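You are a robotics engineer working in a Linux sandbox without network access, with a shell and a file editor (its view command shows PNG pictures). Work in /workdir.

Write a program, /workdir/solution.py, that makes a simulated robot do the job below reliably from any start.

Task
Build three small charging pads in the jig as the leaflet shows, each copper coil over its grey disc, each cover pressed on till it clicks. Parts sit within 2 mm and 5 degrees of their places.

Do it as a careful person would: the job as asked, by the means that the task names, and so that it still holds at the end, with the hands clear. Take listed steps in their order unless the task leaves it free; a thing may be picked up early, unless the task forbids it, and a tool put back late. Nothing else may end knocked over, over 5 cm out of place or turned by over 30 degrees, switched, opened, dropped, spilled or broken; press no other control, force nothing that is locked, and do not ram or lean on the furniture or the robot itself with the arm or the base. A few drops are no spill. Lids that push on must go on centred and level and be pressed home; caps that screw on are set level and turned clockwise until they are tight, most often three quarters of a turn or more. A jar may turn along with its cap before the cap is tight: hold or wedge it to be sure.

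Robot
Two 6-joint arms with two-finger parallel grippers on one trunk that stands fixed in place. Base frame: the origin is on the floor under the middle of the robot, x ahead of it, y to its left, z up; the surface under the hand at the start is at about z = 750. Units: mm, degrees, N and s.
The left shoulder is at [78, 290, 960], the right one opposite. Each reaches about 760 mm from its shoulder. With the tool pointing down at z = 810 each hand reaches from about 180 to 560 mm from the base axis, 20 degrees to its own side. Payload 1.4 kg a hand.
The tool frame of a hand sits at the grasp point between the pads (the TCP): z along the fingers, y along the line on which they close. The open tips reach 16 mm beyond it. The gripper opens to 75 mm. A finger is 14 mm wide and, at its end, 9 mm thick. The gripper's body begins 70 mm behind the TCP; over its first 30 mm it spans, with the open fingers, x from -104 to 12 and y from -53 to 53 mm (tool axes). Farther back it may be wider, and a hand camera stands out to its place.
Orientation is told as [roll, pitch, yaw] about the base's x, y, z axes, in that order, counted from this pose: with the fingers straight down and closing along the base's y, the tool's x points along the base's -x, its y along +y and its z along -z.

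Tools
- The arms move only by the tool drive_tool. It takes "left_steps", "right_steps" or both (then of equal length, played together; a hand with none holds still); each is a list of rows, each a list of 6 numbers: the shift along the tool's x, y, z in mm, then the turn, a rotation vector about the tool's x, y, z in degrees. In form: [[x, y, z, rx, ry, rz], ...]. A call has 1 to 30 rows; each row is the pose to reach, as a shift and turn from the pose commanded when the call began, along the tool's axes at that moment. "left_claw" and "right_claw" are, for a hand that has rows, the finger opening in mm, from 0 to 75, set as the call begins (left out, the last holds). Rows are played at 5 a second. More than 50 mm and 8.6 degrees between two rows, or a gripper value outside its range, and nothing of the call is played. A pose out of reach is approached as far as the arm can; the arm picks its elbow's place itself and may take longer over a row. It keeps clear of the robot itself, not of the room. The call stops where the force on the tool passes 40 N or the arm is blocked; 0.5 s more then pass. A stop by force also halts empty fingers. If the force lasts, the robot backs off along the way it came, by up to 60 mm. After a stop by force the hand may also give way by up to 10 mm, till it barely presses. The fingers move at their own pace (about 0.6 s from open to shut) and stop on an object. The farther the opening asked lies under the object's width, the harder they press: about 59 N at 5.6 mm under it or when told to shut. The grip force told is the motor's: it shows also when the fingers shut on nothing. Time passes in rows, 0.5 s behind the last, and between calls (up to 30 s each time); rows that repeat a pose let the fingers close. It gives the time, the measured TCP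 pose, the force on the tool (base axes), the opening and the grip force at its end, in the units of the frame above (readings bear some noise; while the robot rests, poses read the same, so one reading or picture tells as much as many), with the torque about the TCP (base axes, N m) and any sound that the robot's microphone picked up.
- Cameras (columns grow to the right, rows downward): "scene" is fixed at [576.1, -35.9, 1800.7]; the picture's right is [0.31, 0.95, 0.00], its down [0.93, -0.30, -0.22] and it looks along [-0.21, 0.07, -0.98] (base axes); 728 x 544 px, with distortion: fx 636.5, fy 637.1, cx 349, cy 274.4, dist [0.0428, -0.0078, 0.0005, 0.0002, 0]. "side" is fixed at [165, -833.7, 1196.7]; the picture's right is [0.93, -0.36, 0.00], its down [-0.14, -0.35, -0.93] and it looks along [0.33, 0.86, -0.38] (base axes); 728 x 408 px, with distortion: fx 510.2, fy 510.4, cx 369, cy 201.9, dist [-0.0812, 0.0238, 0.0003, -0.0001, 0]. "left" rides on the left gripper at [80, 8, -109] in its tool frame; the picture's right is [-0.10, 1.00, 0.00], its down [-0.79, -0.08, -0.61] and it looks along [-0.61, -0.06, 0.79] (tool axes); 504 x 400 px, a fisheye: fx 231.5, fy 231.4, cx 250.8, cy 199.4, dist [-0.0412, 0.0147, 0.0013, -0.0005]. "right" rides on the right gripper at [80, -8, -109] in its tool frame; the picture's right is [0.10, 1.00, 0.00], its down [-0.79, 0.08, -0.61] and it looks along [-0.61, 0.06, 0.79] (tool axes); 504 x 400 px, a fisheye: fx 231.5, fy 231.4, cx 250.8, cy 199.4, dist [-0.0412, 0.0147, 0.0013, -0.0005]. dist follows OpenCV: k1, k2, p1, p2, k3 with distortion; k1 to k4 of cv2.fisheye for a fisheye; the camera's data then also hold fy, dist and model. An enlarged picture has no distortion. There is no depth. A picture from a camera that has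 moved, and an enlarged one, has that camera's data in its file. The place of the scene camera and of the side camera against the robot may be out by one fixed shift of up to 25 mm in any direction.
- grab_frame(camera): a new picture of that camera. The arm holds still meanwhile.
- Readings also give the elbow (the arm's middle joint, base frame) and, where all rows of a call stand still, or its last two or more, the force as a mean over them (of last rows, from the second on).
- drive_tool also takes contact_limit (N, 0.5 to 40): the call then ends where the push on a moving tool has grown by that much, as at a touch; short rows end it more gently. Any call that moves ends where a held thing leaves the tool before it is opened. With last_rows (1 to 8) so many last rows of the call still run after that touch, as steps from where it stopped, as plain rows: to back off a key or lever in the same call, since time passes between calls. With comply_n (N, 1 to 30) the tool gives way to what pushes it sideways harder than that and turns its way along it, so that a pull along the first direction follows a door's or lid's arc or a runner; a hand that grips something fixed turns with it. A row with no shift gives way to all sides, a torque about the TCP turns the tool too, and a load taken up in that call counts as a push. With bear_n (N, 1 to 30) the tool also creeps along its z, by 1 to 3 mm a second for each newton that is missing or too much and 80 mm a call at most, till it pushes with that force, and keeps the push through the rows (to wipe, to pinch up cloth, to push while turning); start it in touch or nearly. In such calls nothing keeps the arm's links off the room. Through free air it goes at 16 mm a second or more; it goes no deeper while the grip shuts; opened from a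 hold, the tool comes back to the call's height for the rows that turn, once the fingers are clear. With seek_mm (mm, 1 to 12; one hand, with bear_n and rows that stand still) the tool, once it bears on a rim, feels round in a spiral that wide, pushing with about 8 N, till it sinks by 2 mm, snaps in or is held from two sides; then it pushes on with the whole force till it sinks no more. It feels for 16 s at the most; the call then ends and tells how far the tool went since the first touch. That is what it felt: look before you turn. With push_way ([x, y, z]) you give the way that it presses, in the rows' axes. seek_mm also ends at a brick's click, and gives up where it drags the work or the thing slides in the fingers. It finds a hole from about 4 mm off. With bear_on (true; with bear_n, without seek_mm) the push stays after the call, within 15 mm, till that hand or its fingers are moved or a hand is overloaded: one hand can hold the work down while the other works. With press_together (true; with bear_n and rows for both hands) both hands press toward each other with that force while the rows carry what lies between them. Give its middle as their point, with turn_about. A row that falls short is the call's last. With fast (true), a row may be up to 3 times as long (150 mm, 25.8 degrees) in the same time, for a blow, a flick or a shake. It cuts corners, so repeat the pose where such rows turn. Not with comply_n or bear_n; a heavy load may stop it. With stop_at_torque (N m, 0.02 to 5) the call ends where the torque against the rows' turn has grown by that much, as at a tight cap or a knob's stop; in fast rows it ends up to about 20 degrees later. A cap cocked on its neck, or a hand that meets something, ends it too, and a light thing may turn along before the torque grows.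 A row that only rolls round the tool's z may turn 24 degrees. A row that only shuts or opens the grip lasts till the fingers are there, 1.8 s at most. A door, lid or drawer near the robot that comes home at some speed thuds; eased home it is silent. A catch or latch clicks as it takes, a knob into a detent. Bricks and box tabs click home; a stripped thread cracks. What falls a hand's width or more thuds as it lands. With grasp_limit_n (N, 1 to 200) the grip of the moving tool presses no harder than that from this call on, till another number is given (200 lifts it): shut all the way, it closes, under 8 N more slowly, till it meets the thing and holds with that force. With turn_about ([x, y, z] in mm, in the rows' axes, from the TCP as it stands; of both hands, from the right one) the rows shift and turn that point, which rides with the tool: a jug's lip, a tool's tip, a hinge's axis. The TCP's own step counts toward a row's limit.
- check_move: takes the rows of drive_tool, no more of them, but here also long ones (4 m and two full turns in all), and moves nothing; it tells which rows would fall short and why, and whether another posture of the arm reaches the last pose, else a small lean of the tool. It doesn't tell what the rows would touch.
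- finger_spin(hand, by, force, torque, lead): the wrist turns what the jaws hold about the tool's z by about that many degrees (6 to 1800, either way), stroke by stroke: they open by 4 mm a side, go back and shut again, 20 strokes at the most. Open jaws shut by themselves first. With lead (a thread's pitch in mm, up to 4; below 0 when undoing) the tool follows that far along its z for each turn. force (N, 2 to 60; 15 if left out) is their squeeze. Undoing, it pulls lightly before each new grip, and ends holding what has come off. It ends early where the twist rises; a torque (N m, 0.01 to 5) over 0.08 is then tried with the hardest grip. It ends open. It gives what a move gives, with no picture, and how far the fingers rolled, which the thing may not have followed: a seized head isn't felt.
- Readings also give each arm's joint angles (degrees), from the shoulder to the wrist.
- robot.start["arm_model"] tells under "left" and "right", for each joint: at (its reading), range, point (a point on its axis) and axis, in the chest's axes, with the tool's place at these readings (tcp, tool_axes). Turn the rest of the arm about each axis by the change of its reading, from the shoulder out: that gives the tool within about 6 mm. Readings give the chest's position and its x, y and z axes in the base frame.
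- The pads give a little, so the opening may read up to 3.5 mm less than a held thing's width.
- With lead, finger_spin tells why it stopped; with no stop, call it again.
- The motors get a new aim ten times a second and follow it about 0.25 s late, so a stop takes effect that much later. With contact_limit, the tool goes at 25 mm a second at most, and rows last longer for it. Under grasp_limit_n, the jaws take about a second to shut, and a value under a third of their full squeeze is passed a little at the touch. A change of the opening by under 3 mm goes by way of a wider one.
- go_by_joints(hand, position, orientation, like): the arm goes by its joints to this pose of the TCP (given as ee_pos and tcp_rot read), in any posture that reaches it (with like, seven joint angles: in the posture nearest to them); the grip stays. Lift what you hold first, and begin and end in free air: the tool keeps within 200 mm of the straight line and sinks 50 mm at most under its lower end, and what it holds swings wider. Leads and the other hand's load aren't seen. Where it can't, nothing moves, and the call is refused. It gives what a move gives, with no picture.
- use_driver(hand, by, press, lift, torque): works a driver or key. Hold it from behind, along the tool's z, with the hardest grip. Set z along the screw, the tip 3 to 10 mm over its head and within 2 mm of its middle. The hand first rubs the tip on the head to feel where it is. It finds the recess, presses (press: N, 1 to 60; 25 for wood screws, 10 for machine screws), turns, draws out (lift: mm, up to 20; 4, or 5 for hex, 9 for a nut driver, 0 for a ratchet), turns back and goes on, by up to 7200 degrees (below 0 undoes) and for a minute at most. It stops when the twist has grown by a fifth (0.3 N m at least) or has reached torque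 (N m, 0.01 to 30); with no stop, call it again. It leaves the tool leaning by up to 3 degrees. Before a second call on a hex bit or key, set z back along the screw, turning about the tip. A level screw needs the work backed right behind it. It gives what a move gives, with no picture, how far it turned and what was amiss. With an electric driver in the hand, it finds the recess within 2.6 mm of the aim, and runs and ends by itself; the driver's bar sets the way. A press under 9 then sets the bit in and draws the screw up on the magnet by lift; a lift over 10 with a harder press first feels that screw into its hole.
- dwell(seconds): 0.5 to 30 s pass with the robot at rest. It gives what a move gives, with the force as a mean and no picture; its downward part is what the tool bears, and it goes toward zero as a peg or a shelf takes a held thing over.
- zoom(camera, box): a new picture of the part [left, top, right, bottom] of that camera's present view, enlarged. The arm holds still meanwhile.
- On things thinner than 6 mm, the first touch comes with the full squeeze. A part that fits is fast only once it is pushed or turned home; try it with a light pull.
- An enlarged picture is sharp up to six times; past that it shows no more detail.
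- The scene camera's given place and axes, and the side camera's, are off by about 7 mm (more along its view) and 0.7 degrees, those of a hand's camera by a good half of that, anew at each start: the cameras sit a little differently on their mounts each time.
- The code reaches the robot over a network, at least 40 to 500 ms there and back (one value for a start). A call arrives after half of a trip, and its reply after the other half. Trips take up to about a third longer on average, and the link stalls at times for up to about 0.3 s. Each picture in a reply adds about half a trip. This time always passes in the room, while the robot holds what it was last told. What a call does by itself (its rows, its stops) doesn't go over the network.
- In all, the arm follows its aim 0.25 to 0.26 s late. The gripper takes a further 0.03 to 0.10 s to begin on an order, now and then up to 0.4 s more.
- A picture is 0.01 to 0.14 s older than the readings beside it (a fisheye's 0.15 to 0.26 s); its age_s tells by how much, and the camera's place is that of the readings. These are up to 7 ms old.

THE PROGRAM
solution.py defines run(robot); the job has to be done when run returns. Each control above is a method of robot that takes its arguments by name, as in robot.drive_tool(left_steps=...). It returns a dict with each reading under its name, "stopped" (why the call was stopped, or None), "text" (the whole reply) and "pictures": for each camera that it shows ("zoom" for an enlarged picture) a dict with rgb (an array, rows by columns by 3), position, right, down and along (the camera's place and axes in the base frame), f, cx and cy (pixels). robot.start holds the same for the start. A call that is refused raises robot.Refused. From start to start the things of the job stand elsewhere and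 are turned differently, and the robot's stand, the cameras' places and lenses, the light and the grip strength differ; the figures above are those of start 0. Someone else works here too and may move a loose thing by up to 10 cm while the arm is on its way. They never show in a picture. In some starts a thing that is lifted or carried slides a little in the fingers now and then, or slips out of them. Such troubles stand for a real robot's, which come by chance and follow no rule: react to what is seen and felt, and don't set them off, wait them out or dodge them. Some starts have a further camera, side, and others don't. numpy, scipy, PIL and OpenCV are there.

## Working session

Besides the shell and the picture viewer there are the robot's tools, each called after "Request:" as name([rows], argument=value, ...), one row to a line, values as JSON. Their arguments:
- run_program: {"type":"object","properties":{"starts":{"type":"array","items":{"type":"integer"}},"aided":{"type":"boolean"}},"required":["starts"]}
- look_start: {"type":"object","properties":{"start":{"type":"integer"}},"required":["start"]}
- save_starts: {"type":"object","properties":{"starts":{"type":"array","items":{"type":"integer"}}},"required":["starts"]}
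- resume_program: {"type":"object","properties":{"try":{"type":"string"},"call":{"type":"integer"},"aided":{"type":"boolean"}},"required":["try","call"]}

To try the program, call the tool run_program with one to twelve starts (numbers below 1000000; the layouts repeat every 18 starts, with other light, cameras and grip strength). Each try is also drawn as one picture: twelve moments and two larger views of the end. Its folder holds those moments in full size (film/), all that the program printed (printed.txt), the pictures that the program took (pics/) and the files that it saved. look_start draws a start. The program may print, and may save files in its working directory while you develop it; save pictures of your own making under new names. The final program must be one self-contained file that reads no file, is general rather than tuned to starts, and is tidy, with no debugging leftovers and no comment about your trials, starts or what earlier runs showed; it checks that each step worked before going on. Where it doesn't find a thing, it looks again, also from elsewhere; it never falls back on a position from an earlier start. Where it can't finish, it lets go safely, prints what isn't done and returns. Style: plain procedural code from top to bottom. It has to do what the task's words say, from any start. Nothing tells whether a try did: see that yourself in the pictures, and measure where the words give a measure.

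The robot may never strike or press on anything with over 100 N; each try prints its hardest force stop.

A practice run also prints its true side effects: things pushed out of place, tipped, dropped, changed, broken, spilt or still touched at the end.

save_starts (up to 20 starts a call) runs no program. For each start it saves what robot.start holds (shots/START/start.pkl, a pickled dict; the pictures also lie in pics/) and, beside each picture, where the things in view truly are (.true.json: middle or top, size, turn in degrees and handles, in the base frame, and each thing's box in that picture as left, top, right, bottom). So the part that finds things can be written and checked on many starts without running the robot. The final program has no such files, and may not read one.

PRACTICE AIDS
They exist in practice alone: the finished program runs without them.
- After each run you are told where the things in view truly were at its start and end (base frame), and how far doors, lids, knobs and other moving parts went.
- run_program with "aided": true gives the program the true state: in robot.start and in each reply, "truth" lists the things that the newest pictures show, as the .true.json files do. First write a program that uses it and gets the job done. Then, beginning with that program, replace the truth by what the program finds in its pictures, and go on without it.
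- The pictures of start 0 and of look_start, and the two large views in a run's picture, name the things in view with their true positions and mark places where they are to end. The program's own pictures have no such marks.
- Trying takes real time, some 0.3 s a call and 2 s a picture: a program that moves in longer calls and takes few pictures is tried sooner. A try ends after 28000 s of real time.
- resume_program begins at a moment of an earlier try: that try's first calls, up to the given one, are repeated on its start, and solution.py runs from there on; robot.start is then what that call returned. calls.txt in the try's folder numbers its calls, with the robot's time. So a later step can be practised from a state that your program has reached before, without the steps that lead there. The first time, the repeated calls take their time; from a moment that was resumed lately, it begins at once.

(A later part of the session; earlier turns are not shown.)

```bash
cd /workdir; cat dev/p2_vis.py
```

```text
# ---------------------------------------------------------------- matching models to pictures
# A body is a dict with a model, its pose T and sigma, how far T may be off (0 where it is fixed).

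def cam_pose(pic):
    R = np.array([pic['right'], pic['down'], pic['along']], float).T
    return pose(pic['position'], turn(turn_vector(R)))


def pixels(pic, Q):
    """Pixels of points given in the camera's frame."""
    z = np.maximum(Q[..., 2], 1.0)
    return np.stack([pic['cx'] + pic['f'] * Q[..., 0] / z, pic['cy'] + pic['f'] * Q[..., 1] / z], -1)


def sample(img, U):
    U = np.asarray(U, np.float32)
    return cv2.remap(img, U[..., 0].copy(), U[..., 1].copy(), cv2.INTER_LINEAR, borderMode=cv2.BORDER_REPLICATE)


def without_windings(img):
    """The picture with its copper evened out, so that no winding passes for a coil's rim."""
    copper = np.float32(img[..., 0] - img[..., 1] > 0.2 * img[..., 0] + 4)
    copper = cv2.erode(cv2.dilate(copper, np.ones((5, 5))), np.ones((7, 7)))
    even = cv2.GaussianBlur(img * copper[..., None], (0, 0), 3) / (cv2.GaussianBlur(copper, (0, 0), 3)[..., None] + 1e-6)
    return np.where(copper[..., None], even, img)


def slopes(pic):
    if 'slopes' not in pic:
        img = cv2.GaussianBlur(np.sqrt(without_windings(pic['rgb'].astype(np.float32)) + 10) * 20, (0, 0), 0.8)
        pic['slopes'] = cv2.Scharr(img, -1, 1, 0) / 32, cv2.Scharr(img, -1, 0, 1) / 32
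    return pic['slopes']


def hidden(body, eye, P):
    """Which points P lie behind the body's solids as seen from eye."""
    m, back = body['model'], inv(body['T'])
    P, eye = apply(back, P), apply(back, eye)
    V = eye - P
    V /= np.linalg.norm(V, axis=1, keepdims=True)
    to_ball = m['balls'][:, None, :3] - P
    along, radius = (to_ball * V).sum(2), m['balls'][:, 3:]
    passes = (along > -radius) & ((to_ball ** 2).sum(2) - along ** 2 < radius ** 2)
    out = np.zeros(len(P), bool)
    for k in np.flatnonzero(passes.any(1)):
        near, planes = passes[k], m['solids'][k]['planes']
        rate = V[near] @ planes[:, :3].T
        t = (planes[:, 3] - 0.02 - P[near] @ planes[:, :3].T) / np.where(np.abs(rate) < 1e-9, 1e-9, rate)
        ends = np.array([np.where(rate <= -1e-9, t, 0.1).max(1).clip(0.1), np.where(rate > -1e-9, t, 1e9).min(1)])
        blocked = ends[0] < ends[1]
        for x, y, r in m['solids'][k]['holes']:
            blocked &= np.linalg.norm(P[near, :2] + ends[..., None] * V[near, :2] - (x, y), axis=2).max(0) > r
        out[near] |= blocked
    return out


def outline(pic, C, body, others):
    """The body's edge points that show from camera pose C: places, pixels, outward normals, weights, tones."""
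    m = body['model']
    B = inv(C) @ body['T']
    V = inv(B)[:3, 3] - m['P']
    V /= np.linalg.norm(V, axis=1, keepdims=True)
    f1, f2 = (V * m['N1']).sum(1), (V * m['N2']).sum(1)
    crease = (m['N1'] * m['N2']).sum(1) < 0.8
    Q = apply(B, m['P'])
    U = pixels(pic, Q)
    keep = ((f1 * f2 < 0) | (crease & (f1 > 0.08) & (f2 > 0.08))) & (Q[:, 2] > 20) & (m['W'] > 0)
    keep &= (U > 3).all(1) & (U < np.array(pic['rgb'].shape[1::-1]) - 4).all(1) & (Q[:, 2] < pic['f'] * 1.1)
    i = np.flatnonzero(keep)
    P = apply(body['T'], m['P'])
    for other in others:
        if len(i):
            i = i[~hidden(other, C[:3, 3], P[i])]
    T = pixels(pic, Q[i] + 0.1 * m['D'][i] @ B[:3, :3].T) - U[i]
    size = np.linalg.norm(T, axis=1) + 1e-9
    N = np.c_[-T[:, 1], T[:, 0]] / size[:, None]
    rim = (f1 * f2 < 0)[i, None]
    N1, N2 = m['N1'][i], m['N2'][i]
    drop = np.round(N1[:, 2:] - N2[:, 2:])
    out = np.where(rim, N1 + N2, (N2 - N1) * np.where(drop < 0, -1, 1))
    N[((pixels(pic, Q[i] + 0.1 * out @ B[:3, :3].T) - U[i]) * N).sum(1) < 0] *= -1
    return P[i], U[i], N, m['W'][i] * np.minimum(1, size * 10 / 3), np.where(rim, m['tone'][i], np.abs(drop))


def edge_peaks(pic, U, N, tone, reach, keep=4):
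    """Offsets along the normals N of the strongest picture edges near U, and their strengths (0 to 1)."""
    s = np.arange(-reach, reach + 1, dtype=np.float32)
    T = np.c_[N[:, 1], -N[:, 0]]
    X = U[:, None] + s[None, :, None] * N[:, None]
    gx, gy = (sum(sample(g, X + k * T[:, None]) for k in (-1.5, 0, 1.5)) / 3 for g in slopes(pic))
    across = gx * N[:, None, :1] + gy * N[:, None, 1:]
    g = np.sqrt((across ** 2).mean(2))
    wrong = (across * tone[:, None]).sum(2)[:, 1:-1] > 0
    skew = np.sqrt(((gx * T[:, None, :1] + gy * T[:, None, 1:]) ** 2).mean(2))
    a, b, c = g[:, :-2], g[:, 1:-1], g[:, 2:]
    clear = np.maximum(b - 1.5 * skew[:, 1:-1] - 0.5, 0)
    power = np.where((b > a) & (b >= c) & ~wrong, clear / (clear + 4), 0)
    at = s[1:-1] + 0.5 * (a - c) / np.minimum(a - 2 * b + c, -1e-6) * (power > 0)
    best = np.argsort(-power * np.exp(-0.3 * (s[1:-1] / reach) ** 2), 1)[:, :keep]
    return np.take_along_axis(at, best, 1), np.take_along_axis(power, best, 1)


def fit(pics, C, cam_sigma, bodies, widths, guess=None, hiders=()):
    """Moves the camera pose C and copies of the bodies till their edges lie on the picture's edges.

    A body marked held rides with the camera, and one may bring its own pics. Returns the camera pose and the
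    copies, each with seen (how much edge is in view), match (0 to 1) and left (the sigma that remains).
    """
    start, bodies, C0 = bodies, [dict(b, seen=0.0, match=0.0, left=b['sigma']) for b in bodies], C
    sigma = np.concatenate([cam_sigma] + [b['sigma'] for b in bodies]).astype(float)
    free = np.flatnonzero(sigma > 0)
    x, left = np.zeros(len(sigma)), np.zeros(len(sigma))
    if guess:
        bodies = [dict(b, T=other['T']) for b, other in zip(bodies, guess)]
        x[6:] = np.concatenate([gap(a['T'], b['T']) for a, b in zip(start, bodies)]) * (sigma[6:] > 0)
    for width in widths:
        rows = []
        for k, b, view in [(k, b, view) for k, b in enumerate(bodies) for view in b.get('pics', pics)]:
            P, U, N, weight, tone = outline(view, C, b, [*bodies, *hiders])
            if len(P):
                Q = apply(inv(C), P)
                G = np.c_[N, -(N * Q[:, :2]).sum(1) / Q[:, 2]] * (view['f'] / Q[:, 2:]) @ C[:3, :3].T
                J = np.zeros((len(P), len(sigma)))
                J[:, 6 + 6 * k:12 + 6 * k] = np.c_[G, np.radians(np.cross(P - b['T'][:3, 3], G))]
                if not b.get('held'):
                    J[:, :6] = -np.c_[G, np.radians(np.cross(P - C[:3, 3], G))]
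                at, power = edge_peaks(view, U, N, tone, int(2.5 * width + 2))
                rows.append((J[:, free], at, power, weight, np.full(len(P), k)))
        if not rows:
            break
        J, at, power, weight, owner = (np.concatenate(r) for r in zip(*rows))
        d = np.zeros(len(free))
        for w in np.geomspace(width, max(0.8, width / 2), 6):
            pull = power * np.exp(-0.5 * ((at - (J @ d)[:, None]) / w) ** 2)
            trust = weight * pull.sum(1) / (pull.sum(1) + 0.3) / (3 * w * w)
            aim = (pull * at).sum(1) / (pull.sum(1) + 1e-9)
            H = (J.T * trust) @ J + np.diag(sigma[free] ** -2.0)
            d = np.linalg.solve(H, J.T @ (trust * aim) - x[free] / sigma[free] ** 2)
        x[free] += d
        left[free] = np.sqrt(np.diag(np.linalg.inv(H)))
        C = nudged(C0, x[:6])
        hit = (power * np.exp(-0.5 * ((at - (J @ d)[:, None]) / 1.2) ** 2)).max(1)
        for k, b in enumerate(bodies):
            own = slice(6 + 6 * k, 12 + 6 * k)
            b['T'] = (C @ inv(C0) if b.get('held') else np.eye(4)) @ nudged(start[k]['T'], x[own])
            b['left'] = left[own].copy()
            b['seen'] = weight[owner == k].sum()
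            b['match'] = (weight * hit)[owner == k].sum() / (b['seen'] + 1e-9)
    return C, bodies


def overall_match(bodies):
    bodies = [b for b in bodies if not b.get('held')]
    return sum(b['match'] * b['seen'] for b in bodies) / (sum(b['seen'] for b in bodies) + 10)


def edge_maps(pic, cell):
    """Edge strength on a grid of cell pixels: 16 directions in which the picture darkens, then 8 of either sign."""
    if ('maps', cell) not in pic:
        gx, gy = (g @ np.float32([0.7, 0.15, 0.15]) for g in slopes(pic))
        size = np.hypot(gx, gy) + 1e-6
        g = np.maximum(size - 1, 0)
        g /= g + 5
        maps = []
        for a in np.arange(16) * np.pi / 8:
            along = np.maximum(-(gx * np.float32(np.cos(a)) + gy * np.float32(np.sin(a))) / size, 0)
            maps.append(cv2.dilate(g * along ** 12, np.ones((cell + 1, cell + 1), np.uint8)))
        maps += [np.maximum(maps[k], maps[k + 8]) for k in range(8)]
        maps = np.array([cv2.GaussianBlur(m, (0, 0), 0.5 * cell)[::cell, ::cell] for m in maps])
        pic['maps', cell] = maps - maps.mean((1, 2), keepdims=True)
    return pic['maps', cell]


def probes(pic, C, bodies, others, count):
    """An even choice of the edge points that show, and the edge map that belongs to each."""
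    P, _, N, W, tone = (np.concatenate(r) for r in zip(*(outline(pic, C, b, others) for b in bodies)))
    if len(P) == 0:
        return P, np.zeros(0, int)
    pick = np.unique(np.searchsorted(np.cumsum(W), np.linspace(0, W.sum() * 0.999, count)))
    bins = np.round(np.arctan2(N[:, 1], N[:, 0]) * 8 / np.pi).astype(int)
    return P[pick], np.where(tone[:, 0] == 0, 16 + bins % 8, (bins + 8 * (tone[:, 0] < 0)) % 16)[pick]


def best_shifts(pic, cell, U, bins, reach):
    """Shifts in pixels, up to reach, at which the points U fall on edges, as (score, shift)."""
    maps = edge_maps(pic, cell)
    ru, rv = np.ceil(np.array(reach) / cell).astype(int)
    score = np.zeros((2 * rv + 1, 2 * ru + 1), np.float32)
    for k, (u, v) in zip(bins, np.round(U / cell).astype(int) - (ru, rv)):
        patch = maps[k, max(v, 0):max(v + 2 * rv + 1, 0), max(u, 0):max(u + 2 * ru + 1, 0)]
        score[max(-v, 0):, max(-u, 0):][:patch.shape[0], :patch.shape[1]] += patch
    top = (score == cv2.dilate(score, np.ones((3, 3), np.uint8))) & (score > max(0.7 * score.max(), 0))
    return [(score[v, u] / len(U), np.array([u - ru, v - rv]) * cell) for v, u in zip(*np.nonzero(top))]


def distinct(found, apart, count):
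    """The best few of (score, place, value) whose places differ."""
    kept = []
    for item in sorted(found, key=lambda f: -f[0]):
        if len(kept) < count and all(np.abs(item[1] - other[1]).sum() > apart for other in kept):
            kept.append(item)
    return [value for _, _, value in kept]


def likely_cameras(pic, C, bodies, degrees, count=3):
    """Camera poses within about so many degrees of C from which the bodies' edges fall on the picture's."""
    P, bins = probes(pic, C, [b for b in bodies if not b.get('held')], bodies, 350)
    if len(P) < 10:
        return []
    mid = P[np.argsort(np.linalg.norm(P - C[:3, 3], axis=1))[:len(P) * 2 // 3]].mean(0)
    ray = mid - C[:3, 3]
    reach = np.radians(degrees) * pic['f'] * 1.2
    steps = np.linspace(-1, 1, 3 if degrees < 9 else 5) * degrees
    found = []
    for roll, closer in itertools.product(0.5 * steps, 0.008 * steps):
        K = nudged(C, np.r_[closer * ray, roll * ray / np.linalg.norm(ray)])
        for score, shift in best_shifts(pic, 4, pixels(pic, apply(inv(K), P)), bins, (reach, reach)):
            found.append((score, shift, (K, shift)))
    out = []
    for K, shift in distinct(found, 5, count):
        q = apply(inv(K), mid)
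        way = K[:3, :2] @ shift * q[2] / pic['f']
        swing = np.cross(mid + way - K[:3, 3], mid - K[:3, 3]) / (q @ q)
        out.append(nudged(K, np.r_[-0.5 * way, 0.5 * np.degrees(swing)]))
    return out


def refit(pics, C, body, hiders, reach=0, turns=()):
    """The best fit of one body, from where it is taken to be and from places up to reach away at these turns."""
    pic, q, found = pics[0], apply(inv(C), body['T'][:3, 3]), []
    for d in turns:
        turned = dict(body, T=nudged(body['T'], np.r_[0, 0, 0, d]))
        P, bins = probes(pic, C, [turned], hiders + [turned], 150)
        if len(P) > 20:
            for score, shift in best_shifts(pic, 2, pixels(pic, apply(inv(C), P)), bins, [reach * pic['f'] / q[2]] * 2):
                ray = C[:3, :3] @ (q + np.r_[shift * q[2] / pic['f'], 0])
                place = C[:3, 3] + ray * (body['T'][2, 3] - C[2, 3]) / ray[2]
                found.append((score, np.r_[place, np.array(d) / 3], pose(place, turned['T'][:3, :3])))
    fits = [fit(pics, C, np.zeros(6), [dict(body, T=T)], (6, 4, 2.5, 1.5, 1, 1), hiders=hiders)[1][0]
            for T in [body['T']] + distinct(found, 2.5, 5)]
    return max(fits, key=lambda b: b['match'] * b['seen'] / (b['seen'] + 10) + 0.02 * (b is fits[0]))


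# ---------------------------------------------------------------- the view from above

AREA_X, AREA_Y, SCALE = (190, 750), (-540, 540), 1.5


def overhead(robot):
    """One straight-down picture of the work area, put together from enlarged views of the scene camera."""
    scene = robot.start['pictures']['scene']
    eye, size = np.array(scene['position'], float), np.array(scene['rgb'].shape[1::-1])
    top = dict(position=eye, right=(0, 1, 0), down=(1, 0, 0), along=(0, 0, -1), f=SCALE * (eye[2] - RESTING),
               cx=SCALE * (eye[1] - AREA_Y[0]), cy=SCALE * (eye[0] - AREA_X[0]))
    x, y = np.meshgrid(np.arange(*AREA_X, 1 / SCALE), np.arange(*AREA_Y, 1 / SCALE), indexing='ij')
    P = np.stack([x, y, np.full_like(x, RESTING)], -1)
    total, weight = np.zeros(P.shape, np.float32), np.full(x.shape + (1,), 1e-6, np.float32)
    for strip in np.array_split(P[::20, ::20], 2, 0):
        for patch in np.array_split(strip, 3, 1):
            U = pixels(scene, apply(inv(cam_pose(scene)), patch.reshape(-1, 3)))
            half = np.minimum((np.ptp(U, axis=0) + 24) / size, 1).max() * size / 2
            mid = np.clip((U.min(0) + U.max(0)) / 2, half, size - half)
            pic = robot.zoom(camera='scene', box=np.r_[mid - half, mid + half].tolist())['pictures']['zoom']
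            U = pixels(pic, apply(inv(cam_pose(pic)), P))
            inside = np.minimum(U, np.array(pic['rgb'].shape[1::-1]) - 1 - U).min(2, keepdims=True).clip(0) ** 3
            total += sample(pic['rgb'], U) * inside
            weight += inside
    return dict(top, rgb=(total / weight).astype(np.uint8))


def likely_poses(top, C, stock, yaws, count, z=RESTING):
    """Where on the table a group of (kind, pose in the group) may lie, best first."""
    x, found = np.mean(AREA_X), []
    for y, yaw in itertools.product((-300, 0, 300), yaws):
        bodies = [dict(model=MODELS[kind], T=flat(x, y, z, yaw) @ T) for kind, T in stock]
        P, bins = probes(top, C, bodies, bodies, 60 + 60 * min(len(stock), 4))
        reach = np.array([170, np.ptp(AREA_X) / 2]) * SCALE
        for score, shift in best_shifts(top, 3, pixels(top, apply(inv(C), P)), bins, reach):
            way = C[:3, :2] @ shift * (C[2, 3] - z) / top['f']
            found.append((score, way + (x, y, 0), flat(*(way + (x, y, z)), yaw)))
    return distinct(found, 12, count)


def find_fixture(top, C, kind, stock, known):
    """The best fit of a fixture and its parts, away from the known bodies: the camera's pose and the new bodies."""
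    group = [(kind, np.eye(4))] + stock
    yaws = np.arange(-20, 21, 2) if kind == 'rack' else np.arange(-9, 10, 1.5)
    fits = []
    places = [T for T in likely_poses(top, C, group, yaws, 8) if all(np.linalg.norm((b['T'] - T)[:2, 3]) > 60 for b in known)]
    for T in places[:3]:
        bodies = [dict(kind=k, model=MODELS[k], T=T @ slot, sigma=np.zeros(6)) for k, slot in group]
        K, bodies = fit([top], C, (10, 10, 2 if known else 20, 0, 0, 2), bodies, (6, 4, 3, 2, 1))
        level = raised(C, K[2, 3] - C[2, 3])
        fits.append((level, [dict(b, T=level @ inv(K) @ b['T']) for b in bodies]))
    return max(fits, key=lambda f: overall_match(f[1]), default=(C, []))


def survey(robot):
    """The fixtures and parts as bodies, and the scene camera's pose; None where a fixture is not found."""
    top = overhead(robot)
    C, bodies = cam_pose(top), []
    pickle.dump({k: v for k, v in top.items()}, open('top.pkl', 'wb'))  #D
    for kind, stock in STOCK:
        C, group = find_fixture(top, C, kind, stock, bodies)
        print('survey', kind, '%.2f' % overall_match(group), group[0]['T'][:3, 3], '%.1f' % yaw_of(group[0]['T']), C[:3, 3], np.array([b['match'] for b in group]))  #D
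        if overall_match(group) < 0.25:
            return None
        group[0]['slots'] = stock
        group[0]['T'] = raised(group[0]['T'], 2 * (kind == 'jig'))
        group[0]['sigma'] = np.zeros(6) if kind == 'jig' else np.array([2, 2, 0, 0, 0, 0.4])
        for part in group[1:]:
            part.update(sigma=np.array([2, 2, 0, 0, 0, 1.0]), tray=group[0])
        bodies += group
    return bodies, C
```

```bash
cd /workdir; cat dev/p3_arm.py
```

```text
# ---------------------------------------------------------------- kinematics

LEAST_ELBOW = 27.0
DEAD_BAND = np.array([0.38, 1.35, 0.6, 0.55, 0.75, 0.8])
WOBBLE = 0.42
SHOULDER = np.eye(6)[1]


def make_arm(start, name):
    spec = start['arm_model'][name]
    chest = pose(start['chest position'], np.array(start['chest axes']).T)
    joints = [k for k, (low, high) in enumerate(spec['range']) if high > low]
    axes = np.array(spec['axis'])[joints] @ chest[:3, :3].T
    limits = np.array(spec['range'])[joints].T + [[5], [-5]]
    limits[0, 2] = LEAST_ELBOW
    return dict(name=name, side=1 if name == 'left' else -1, joints=joints, zero=np.array(spec['at'])[joints],
                points=apply(chest, np.array(spec['point'])[joints]), axes=axes / np.linalg.norm(axes, axis=1)[:, None],
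                tool=chest @ pose(spec['tcp'], turn(turn_vector(np.array(spec['tool_axes']).T))), limits=limits,
                rests={(k, sense): [] for k in range(6) for sense in (1, -1)}, sense=np.zeros(6),
                mount=inv(read_pose(start, name)) @ cam_pose(start['pictures'][name]),
                sights=[], holds=None, parked=False, ready=False)


def read_pose(reply, name):
    return pose(reply[name + '_ee_pos'], tool_axes(reply[name + '_tcp_rot']))


def forward(arm, q):
    """The tool's pose as the motors tell it at joint angles q, and its Jacobian."""
    T, points, axes = np.eye(4), np.empty((6, 3)), np.empty((6, 3))
    for k, (point, axis, angle) in enumerate(zip(arm['points'], arm['axes'], q - arm['zero'])):
        points[k], axes[k] = T[:3, :3] @ point + T[:3, 3], T[:3, :3] @ axis
        R = turn(axis * angle)
        T = T @ pose(point - R @ point, R)
    T = T @ arm['tool']
    return T, np.r_[np.radians(np.cross(axes, T[:3, 3] - points)).T, axes.T]


def solve(arm, T, q, limited=True):
    """Joint angles near q that come closest to the tool pose T, keeping its orientation first."""
    low, high = arm['limits'] if limited else (-360, 360)
    weight = np.array([1, 1, 3, 15, 15, 15.0])
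    q = np.clip(q, low, high)
    for _ in range(40):
        A, J = forward(arm, q)
        e, J = gap(A, T) * weight, J * weight[:, None]
        for _ in range(3):
            d = np.linalg.solve(J.T @ J + 1e-3 * np.eye(6), J.T @ e)
            stuck = ((q <= low) & (d < 0)) | ((q >= high) & (d > 0))
            if not stuck.any():
                break
            J[:, stuck] = 0
        before, q = q, np.clip(q + d * min(1, 20 / (np.abs(d).max() + 1e-9)), low, high)
        if np.abs(q - before).max() < 2e-3:
            break
    return q


# ---------------------------------------------------------------- where the hand truly is
# Each look tells how far the hand lies from its reading. A Gaussian process over joint and base offsets
# carries these sights over to other postures.

def error_basis(arm, q):
    T, J = forward(arm, q)
    B = np.eye(6)
    B[:3, 3:] = np.radians(np.cross(np.eye(3), T[:3, 3] - (400, 0, RESTING))).T
    return np.c_[J, B]


def error_spread(apart, age):
    """Covariance of the twelve offsets between two looks, so many degrees and so many looks apart."""
    steady = np.array([4, 4, 4, 4, 4, 4, 20, 20, 8, 0.3, 0.3, 1.0])
    by_posture = np.array([0.3, 0.4, 0.4, 0.4, 0.4, 0.4, 1.5, 1.5, 1.5, 0.1, 0.1, 0.1])
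    passing = np.array([0.2, 0.1, 0.1, 0.15, 0.25, 0.2, 0.6, 0.6, 0.6, 0.1, 0.1, 0.1])
    return (steady ** 2 + by_posture ** 2 * np.exp(-0.5 * (apart[..., None] / 30) ** 2)
            + passing ** 2 * np.exp(-age[..., None] / 3))


def learn_error(arm, T):
    """Takes in that the tool truly is at T now."""
    sights = arm['sights']
    sights.append((arm['q'], error_basis(arm, arm['q']), gap(forward(arm, arm['q'])[0], T)))
    if len(sights) > 60:
        Q = np.array([s[0] for s in sights])
        apart = np.linalg.norm(Q[:, None] - Q, axis=2) + np.tril(np.full((len(Q), len(Q)), 1e3))
        del sights[apart[:-8].min(1).argmin()]
    Q, F, E = (np.array(column) for column in zip(*sights))
    n = np.arange(len(Q))
    spread = error_spread(np.linalg.norm(Q[:, None] - Q, axis=2), np.abs(n[:, None] - n))
    K = np.einsum('iak,ijk,jbk->iajb', F, spread, F, optimize=True).reshape(E.size, E.size)
    K += np.diag(np.tile([0.005, 0.005, 0.005, 0.002, 0.002, 0.002], len(Q)))
    arm['pulls'] = Q, np.einsum('iak,ia->ik', F, np.linalg.solve(K, E.ravel()).reshape(E.shape))


def arm_error(arm, q):
    if not arm['sights']:
        return np.zeros(6)
    Q, pulls = arm['pulls']
    spread = error_spread(np.linalg.norm(Q - q, axis=1), np.arange(len(Q))[::-1])
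    return error_basis(arm, q) @ (spread * pulls).sum(0)


def hand_pose(arm, q=None):
    q = arm['q'] if q is None else q
    return nudged(forward(arm, q)[0], arm_error(arm, q))


def joints_for(arm, T, q):
    """Joint readings near q at which the tool truly is at T."""
    for _ in range(6):
        before, q = q, solve(arm, nudged(T, -arm_error(arm, q)), q)
        if np.abs(q - before).max() < 0.05:
            break
    return q


def posture(arm, T):
    """Joint readings with the elbow up for the true tool pose T, and how far they fall short of it."""
    way = T[:2, 3] - arm['points'][0, :2]
    q = joints_for(arm, T, np.array([-np.degrees(np.arctan2(way[1], way[0])), 40, 80, 55, 90, 0]))
    e = gap(hand_pose(arm, q), T)
    return q, np.linalg.norm(e[:3]) + 5 * np.linalg.norm(e[3:])


# ---------------------------------------------------------------- moving

def take_readings(cell, reply):
    for arm in cell['arms']:
        name = arm['name']
        arm['q'] = solve(arm, read_pose(reply, name), np.array(reply[name + '_joint angles'])[arm['joints']], False)
        arm['width'] = reply[name + '_gripper_width']
        arm['force'] = np.array(reply[name + '_contact_force'])  #D
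        if arm['holds'] and arm['width'] < arm['slip width']:
            print('NOTE slipped', arm['holds']['kind'], arm['width'], reply['time'], hand_pose(arm)[:3, 3])  #D
            arm['holds']['T'], arm['holds']['lost'], arm['holds'] = hand_pose(arm) @ arm['grip'], True, None
    cell['snaps'] += any(line.startswith('heard') and 'snap' in line for line in reply.get('text', '').splitlines())
    cell['time'] = reply['time']  #D
    return reply


def jump(cell, arm, q):
    """Goes by the joints, which also makes the commanded pose known."""
    T = forward(arm, q)[0]
    like = np.zeros(7)
    like[arm['joints']] = q
    take_readings(cell, cell['robot'].go_by_joints(hand=arm['name'], position=T[:3, 3].tolist(),
                                                   orientation=tool_angles(T).tolist(), like=like.tolist()))
    arm['aim'] = T


def play(cell, arm, aims, claw=None, **options):
    """Commands the tool through the poses aims, in as many rows and calls as that takes."""
    path = [arm['aim']]
    for T in aims:
        start, d = path[-1], gap(path[-1], T)
        n = int(max(np.linalg.norm(d[:3]) / 48, np.linalg.norm(d[3:]) / 8.2)) + 1
        path += [nudged(start, d * k / n) for k in range(1, n + 1)]
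    if claw is not None:
        options[arm['name'] + '_claw'] = float(np.clip(claw, 0, 75))
    for first in range(1, len(path), 30):
        rows = [gap(np.eye(4), inv(arm['aim']) @ T).tolist() for T in path[first:first + 30]]
        reply = take_readings(cell, cell['robot'].drive_tool(**{arm['name'] + '_steps': rows}, **options))
        arm['aim'] = path[first + len(rows) - 1]
        pickle.dump(dict(name=arm['name'], aim=solve(arm, arm['aim'], arm['q'], False), q=arm['q'], J=forward(arm, arm['q'])[1], w=np.r_[arm['force'], reply[arm['name'] + '_torque']], opt=options, stopped=reply['stopped'], text=reply['text'], held=bool(arm['holds'])), open('moves.pkl', 'ab'))  #D
        [print('SOUND', line) for line in reply['text'].splitlines() if any(w in line.lower() for w in ('sound', 'click', 'hear', 'thud'))]  #D
        if reply['stopped']:
            print('STOPPED', reply['stopped'])  #D
            arm['aim'] = forward(arm, arm['q'])[0]
            break
    return reply


def lags(arm, q, sense):
    """How far behind its aim each joint comes to rest near q when it runs in the direction sense."""
    out = sense * DEAD_BAND
    for k in range(6):
        if arm['rests'][k, sense]:
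            Q, lag, trust = (np.array(column[::-1]) for column in zip(*arm['rests'][k, sense][-60:]))
            near, age = np.exp(-0.5 * ((Q - q)[:, :3] ** 2).sum(1) / 10 ** 2), np.arange(len(Q))
            weight = trust * (0.02 + near * (0.15 + 0.6 ** age))
            out[k] = (weight @ lag + 0.05 * out[k]) / (weight.sum() + 0.05)
    return out


def follow(cell, arm, path, claw=None, push=False):
    """Leads the joints along a path of readings, aiming ahead of each by its lag.

    The wrist's aim wobbles inside its dead band, which keeps the robot's own pose solver from resting early.
    At the end the aim goes to the middle of the dead band, where nothing creeps, unless the hand is to push.
    """
    start = before = arm['q']
    ahead, behind = lags(arm, path[-1], 1), lags(arm, path[-1], -1)
    middle, band = (ahead + behind) / 2, (ahead - behind) / 2
    sense, aims = np.zeros(6), []
    for q in path:
        moves = np.abs(q - before) > 0.03
        sense, before = np.where(moves, np.sign(q - before), sense), np.where(moves, q, before)
        aims.append(q + middle + band * sense)
    rows = np.array([(start + middle + aims[0]) / 2] + aims + aims[-1:] * 3)
    rows[::-1, 5] += WOBBLE * ((-1.0) ** np.arange(len(rows)) * (sense[5] or 1) - sense[5])
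    if not push:
        rows = np.vstack([rows, path[-1] + middle + np.r_[0.5 * (band * sense)[:5], -WOBBLE * (sense[5] or 1)], path[-1] + middle])
    stopped = play(cell, arm, [forward(arm, q)[0] for q in rows], claw)['stopped']
    arm['parked'], arm['sense'] = False, np.where(sense, sense, arm['sense'])
    for k in np.flatnonzero(sense * (not stopped and not push)):
        stuck = abs(arm['q'][k] - start[k]) < min(0.08, 0.5 * abs(path[-1][k] - start[k]))
        lag = sense[k] * np.clip(sense[k] * (aims[-1][k] - arm['q'][k]) + 0.15 * stuck, 0, 2.5 * DEAD_BAND[k])
        arm['rests'][k, sense[k]].append((arm['q'], lag, 0.3 if len(path) > 6 else 1.0))
    print('   move %.1fs' % cell['time'], 'dq', path[-1] - start, 'miss', arm['q'] - path[-1], gap(forward(arm, path[-1])[0], forward(arm, arm['q'])[0])[:3]) if cell.get('loud') else 0  #D
    pickle.dump(dict(name=arm['name'], start=start, goal=path[-1], q=arm['q'], aim=aims[-1], sense=sense, n=len(path), push=push, last=path[-1] - ([start] + path)[-2]), open('follows.pkl', 'ab'))  #D
    return not stopped


def straight(arm, q, T, step):
    """Joint readings that take the tool from where it is at q to the true pose T in a line."""
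    here = hand_pose(arm, q)
    d, path = gap(here, T), [q]
    n = int(max(np.linalg.norm(d[:3]) / step, np.linalg.norm(d[3:]) * 4 / step)) + 1
    for k in range(1, n + 1):
        path.append(joints_for(arm, nudged(here, d * k / n), path[-1]))
    return path[1:]


def move(cell, arm, T, claw=None, step=6.0, push=False):
    return follow(cell, arm, straight(arm, arm['q'], T, step), claw, push)


def tip_gap(A, B):
    """Shift and turn of the fingertips from tool pose A to B: along the hand's heading, across it and up."""
    tip = pose((0, 0, 15))
    return (gap(A @ tip, B @ tip).reshape(2, 3) @ turn((0, 0, yaw_of(B)))).ravel()


def miss(arm, q, T, hover=0):
    """The way from joint angles q to the true pose T, or to the place hover above T on the shoulder's arc."""
    error = tip_gap(hand_pose(arm, q), T)
    if hover:
        arc = tip_gap(hand_pose(arm, q + SHOULDER), T) - error
        error[:2] -= error[2] * arc[:2] / arc[2]
        error[2] += hover
    return error


def adjust(cell, arm, T, tolerance, hover=0, push=False):
    """A short move toward the true pose T by as few joints as will do, since each one lands a little off."""
    q, tolerance = arm['q'], np.array(tolerance)
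    error = miss(arm, q, T, hover) / tolerance
    J = np.array([error - miss(arm, q + d, T, hover) / tolerance for d in np.eye(6)]).T
    options = []
    for used in itertools.product((0, 1), repeat=6):
        d = np.linalg.solve((J * used).T @ (J * used) + 0.01 * np.eye(6), (J * used).T @ error)
        d = np.clip(q + d, *(arm['limits'] + [[-3], [3]])) - q
        scatter = np.where(d * arm['sense'] > 0, 0.08, 0.14) * used
        options.append((((error - J @ d) ** 2).sum() + ((J * scatter) ** 2).sum() + 100 * (not any(used)), d))
    d = min(options, key=lambda o: o[0])[1]
    n = int(np.linalg.norm(J[:3] @ d * tolerance[:3]) / 3) + 1
    return follow(cell, arm, [q + d * k / n for k in range(1, n + 1)], push=push)


def swing(cell, arm, rise, push=False):
    """Raises or lowers the hand by the shoulder alone, whose arc no lag of any joint can bend."""
    q, n = arm['q'], int(abs(rise) / 2.5) + 1
    d = SHOULDER * rise / (forward(arm, q)[1][2] @ SHOULDER)
    return follow(cell, arm, [q + d * k / n for k in range(1, n + 1)], push=push)


def travel(cell, arm, T, claw=None):
    """Rises clear of the things on the table and swings over to the true pose T."""
    here, goal = hand_pose(arm), posture(arm, T)[0]
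    low = max(here[2, 3], min(T[2, 3], RESTING + 60))
    path = [arm['q']] + straight(arm, arm['q'], raised(here, low - here[2, 3]), 12)
    start = path[-1]
    d = gap(hand_pose(arm, start), T)
    n = int(max(np.linalg.norm(d[:3]) / 35, np.linalg.norm(d[3:]) / 7)) + 2
    for t in np.sin(np.arange(1, n + 1) / n * np.pi / 2):
        q = start + (goal - start) * t
        A = hand_pose(arm, q)
        path.append(joints_for(arm, raised(A, low + (T[2, 3] - low) * t - A[2, 3]), q))
    return follow(cell, arm, path[1:], claw)


def set_claw(cell, arm, width, **options):
    return play(cell, arm, [arm['aim']] * 2, width, **options)


def rest_pose(arm):
    return pose((260, 450 * arm['side'], 960), POINTING_DOWN)


def park(cell, arm):
    if not arm['parked']:
        travel(cell, arm, raised(hand_pose(arm), max(0, RESTING + 90 - hand_pose(arm)[2, 3])))
        travel(cell, arm, rest_pose(arm))
        arm['parked'] = True


# ---------------------------------------------------------------- looking with a hand

WIDE_VIEW, FINGER_VIEW = [110, 10, 390, 290], [172, 110, 332, 270]


def snap(cell, arm, box):
    return dict(cell['robot'].zoom(camera=arm['name'], box=box)['pictures']['zoom'])


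def fingers(arm, models, T):
    return [dict(model=models[s], T=T @ pose((0, s * (arm['width'] / 2 + 0.17), 0)), sigma=np.zeros(6)) for s in (1, -1)]


def calibrate_mount(cell, arm):
    """Finds where the hand's camera sits from the outlines of the fingers at two openings."""
    bodies = []
    for width in (35, 75):
        set_claw(cell, arm, width)
        pic = snap(cell, arm, FINGER_VIEW)
        bodies += [dict(b, pics=[pic]) for b in fingers(arm, FINGER_OUTLINES, np.eye(4))]
    fits = [fit(None, nudged(arm['mount'], np.r_[shift, 0, 0, 0]), (5, 5, 5, 0.3, 0.3, 0.3), bodies, (16, 10, 6, 4, 2, 1))
            for shift in ((0, 0, 0), (3, 3, 0), (-3, -3, 0))]
    mount, bodies = max(fits, key=lambda f: overall_match(f[1]))
    print('mount', arm['name'], gap(arm['mount'], mount), np.array([overall_match(f[1]) for f in fits]))  #D
    [DBG(cell, 'mount', b['pics'], mount, [c for c in bodies if c['pics'][0] is b['pics'][0]]) for b in bodies[::2]]  #D
    if overall_match(bodies) > 0.35:
        arm['mount'] = mount
    return overall_match(bodies) > 0.35


def hand_bulk(arm, T):
    return fingers(arm, FINGER_BULKS, T) + [dict(model=PALM, T=T, sigma=np.zeros(6))]


def see_grip(arm, pics):
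    """Finds how the part sits in the fingers now, searching wider where it has slid."""
    part, hand = arm['holds'], hand_pose(arm)
    body = dict(model=part['model'], T=hand @ arm['grip'], sigma=np.array([2, 2, 2, 4, 4, 3.0]))
    best = refit(pics, hand @ arm['mount'], body, hand_bulk(arm, hand))
    if best['match'] < 0.9 * arm['grip match']:
        best = refit(pics, hand @ arm['mount'], body, hand_bulk(arm, hand), 15, [a * hand[:3, 1] for a in range(-32, 33, 8)])
    d = gap(hand @ arm['grip'], best['T'])  #D
    print('  NOTE grip changed', d, '%.2f %.2f' % (best['match'], arm['grip match'])) if np.abs(d[:3]).max() > 2 or np.abs(d[3:]).max() > 3 else 0  #D
    part['match'] = best['match']
    if best['match'] > 0.3:
        arm['grip'], arm['grip match'] = inv(hand) @ best['T'], max(best['match'], 0.97 * min(arm['grip match'], 0.6))


def look(cell, arm, degrees=0, loose=None, close=True):
    """Matches the map to the hand's pictures and updates the hand's true pose, the map and the grip.

    degrees is how far the view may be from the expected one; loose is a body and how far it may have moved.
    """
    pics = [snap(cell, arm, box) for box in [WIDE_VIEW] + [FINGER_VIEW] * bool(close or arm['holds'])]
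    t0 = time.process_time()  #D
    hand, held = hand_pose(arm), arm['holds']
    if held:
        see_grip(arm, pics)
    things = [b for b in cell['bodies'] if not b.get('lost') and b is not held
              and np.linalg.norm(b['T'][:2, 3] - hand[:2, 3]) < (400 if 'slots' in b else 230)]
    world = [dict(b, sigma=np.array(loose[1]) if loose and b is loose[0] else b['sigma']) for b in things]

    def scene_from(C):
        T = C @ inv(arm['mount'])
        riding = hand_bulk(arm, T) + ([dict(model=held['model'], T=T @ arm['grip'], sigma=np.zeros(6))] if held else [])
        return world + [dict(b, held=True) for b in riding]

    expected, fits = hand @ arm['mount'], []
    for reach in (degrees, 2 * degrees + 3):
        cameras = likely_cameras(pics[0], expected, scene_from(expected), reach) if reach else []
        spread = np.repeat([3 + 1.5 * reach, 0.8 + 0.3 * reach], 3)
        for C in cameras + [expected] * (not fits):
            fits.append(fit(pics[:1], C, spread, scene_from(C), (8, 5, 3, 1.5, 1) if reach else (6, 3, 1.5, 1)))
        C, bodies = max(fits, key=lambda f: overall_match(f[1]))
        if overall_match(bodies) > 0.5:
            break
    good = overall_match(bodies) > 0.33
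    if good and len(pics) > 1:
        C, bodies = fit(pics, C, spread, scene_from(C), (5, 3, 2, 1.5, 1), bodies)
    print('  look %d %s %.2f' % (cell.get('n', 0), arm['name'][0], overall_match(bodies)), np.array([overall_match(f[1]) for f in fits]) if len(fits) > 1 else '', 'off', gap(hand, C @ inv(arm['mount'])), ' '.join('%s:%.2f/%d' % (b.get('kind', 'held')[:2], b['match'], b['seen']) for b in bodies if b['seen'] > 15), 'cpu %.1f' % (time.process_time() - t0))  #D
    DBG(cell, '%.2f' % overall_match(bodies), pics, C, bodies)  #D
    if not good:
        return False
    learn_error(arm, C @ inv(arm['mount']))
    arm['view'] = pics, C
    for thing, b in zip(things, bodies):
        thing['seen'], thing['match'] = b['seen'], b['match']
        if b['match'] > 0.3:
            least = (0.3, 0.3, 0.3, 0.3, 0.3, 0.05 if 'slots' in thing else 0.3)
            thing['T'], thing['sigma'] = b['T'], np.where(thing['sigma'] > 0, np.maximum(b['left'], least), 0)
    return True


def inspect(cell, arm, part, reach):
    """Looks how a part lies that may be tilted and up to reach from where it is taken to be."""
    part['lost'] = True
    if look(cell, arm, 2):
        pics, C = arm['view']
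        body = dict(part, sigma=np.array([2, 2, 2, 4, 4, 2.0]))
        turns = [(0, 0, 0), (10, 0, 0), (-10, 0, 0), (0, 10, 0), (0, -10, 0)]
        best = refit(pics, C, body, hand_bulk(arm, C @ inv(arm['mount'])), reach, turns)
        print('  inspect %.2f' % best['match'], gap(part['T'], best['T']))  #D
        if best['match'] > 0.33:
            part.update(T=best['T'], sigma=np.array([1, 1, 1, 2, 2, 1.0]), lost=False)
    return not part['lost']


def DBG(cell, text, pics, C, bodies):  #D
    n = cell['n'] = cell.get('n', 0) + 1  #D
    keep = [{k: (b[k] if k != 'model' else next((name for name, m in MODELS.items() if m is b[k]), None)) for k in ('model', 'T', 'sigma', 'held', 'match', 'seen') if k in b} for b in bodies]  #D
    views = [dict(pic={k: v for k, v in pic.items() if isinstance(k, str) and k not in ('slopes', 'rgb')}, jpg=cv2.imencode('.png', pic['rgb'])[1], marks=[(outline(pic, C, b, bodies)[1].astype(np.float32), bool(b.get('held'))) for b in bodies]) for pic in pics]  #D
    pickle.dump(dict(views=views, C=C, bodies=keep, text=text), open('look%03d.pkl' % (n - 1), 'wb'))  #D


def wake(cell, arm):
    """Parks the other arm and, the first time, finds out where this one's hand and camera truly are."""
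    for other in cell['arms']:
        if other is not arm:
            park(cell, other)
    jig = cell['jig']['T']
    for x, y, z in ((70, 80, 130), (30, 100, 150), (100, 40, 140)):
        if not arm['ready']:
            travel(cell, arm, pose(apply(jig, (x, y * arm['side'], z)), POINTING_DOWN))
            arm['ready'] = calibrate_mount(cell, arm) and look(cell, arm, 14, close=False)
    return arm['ready']
```

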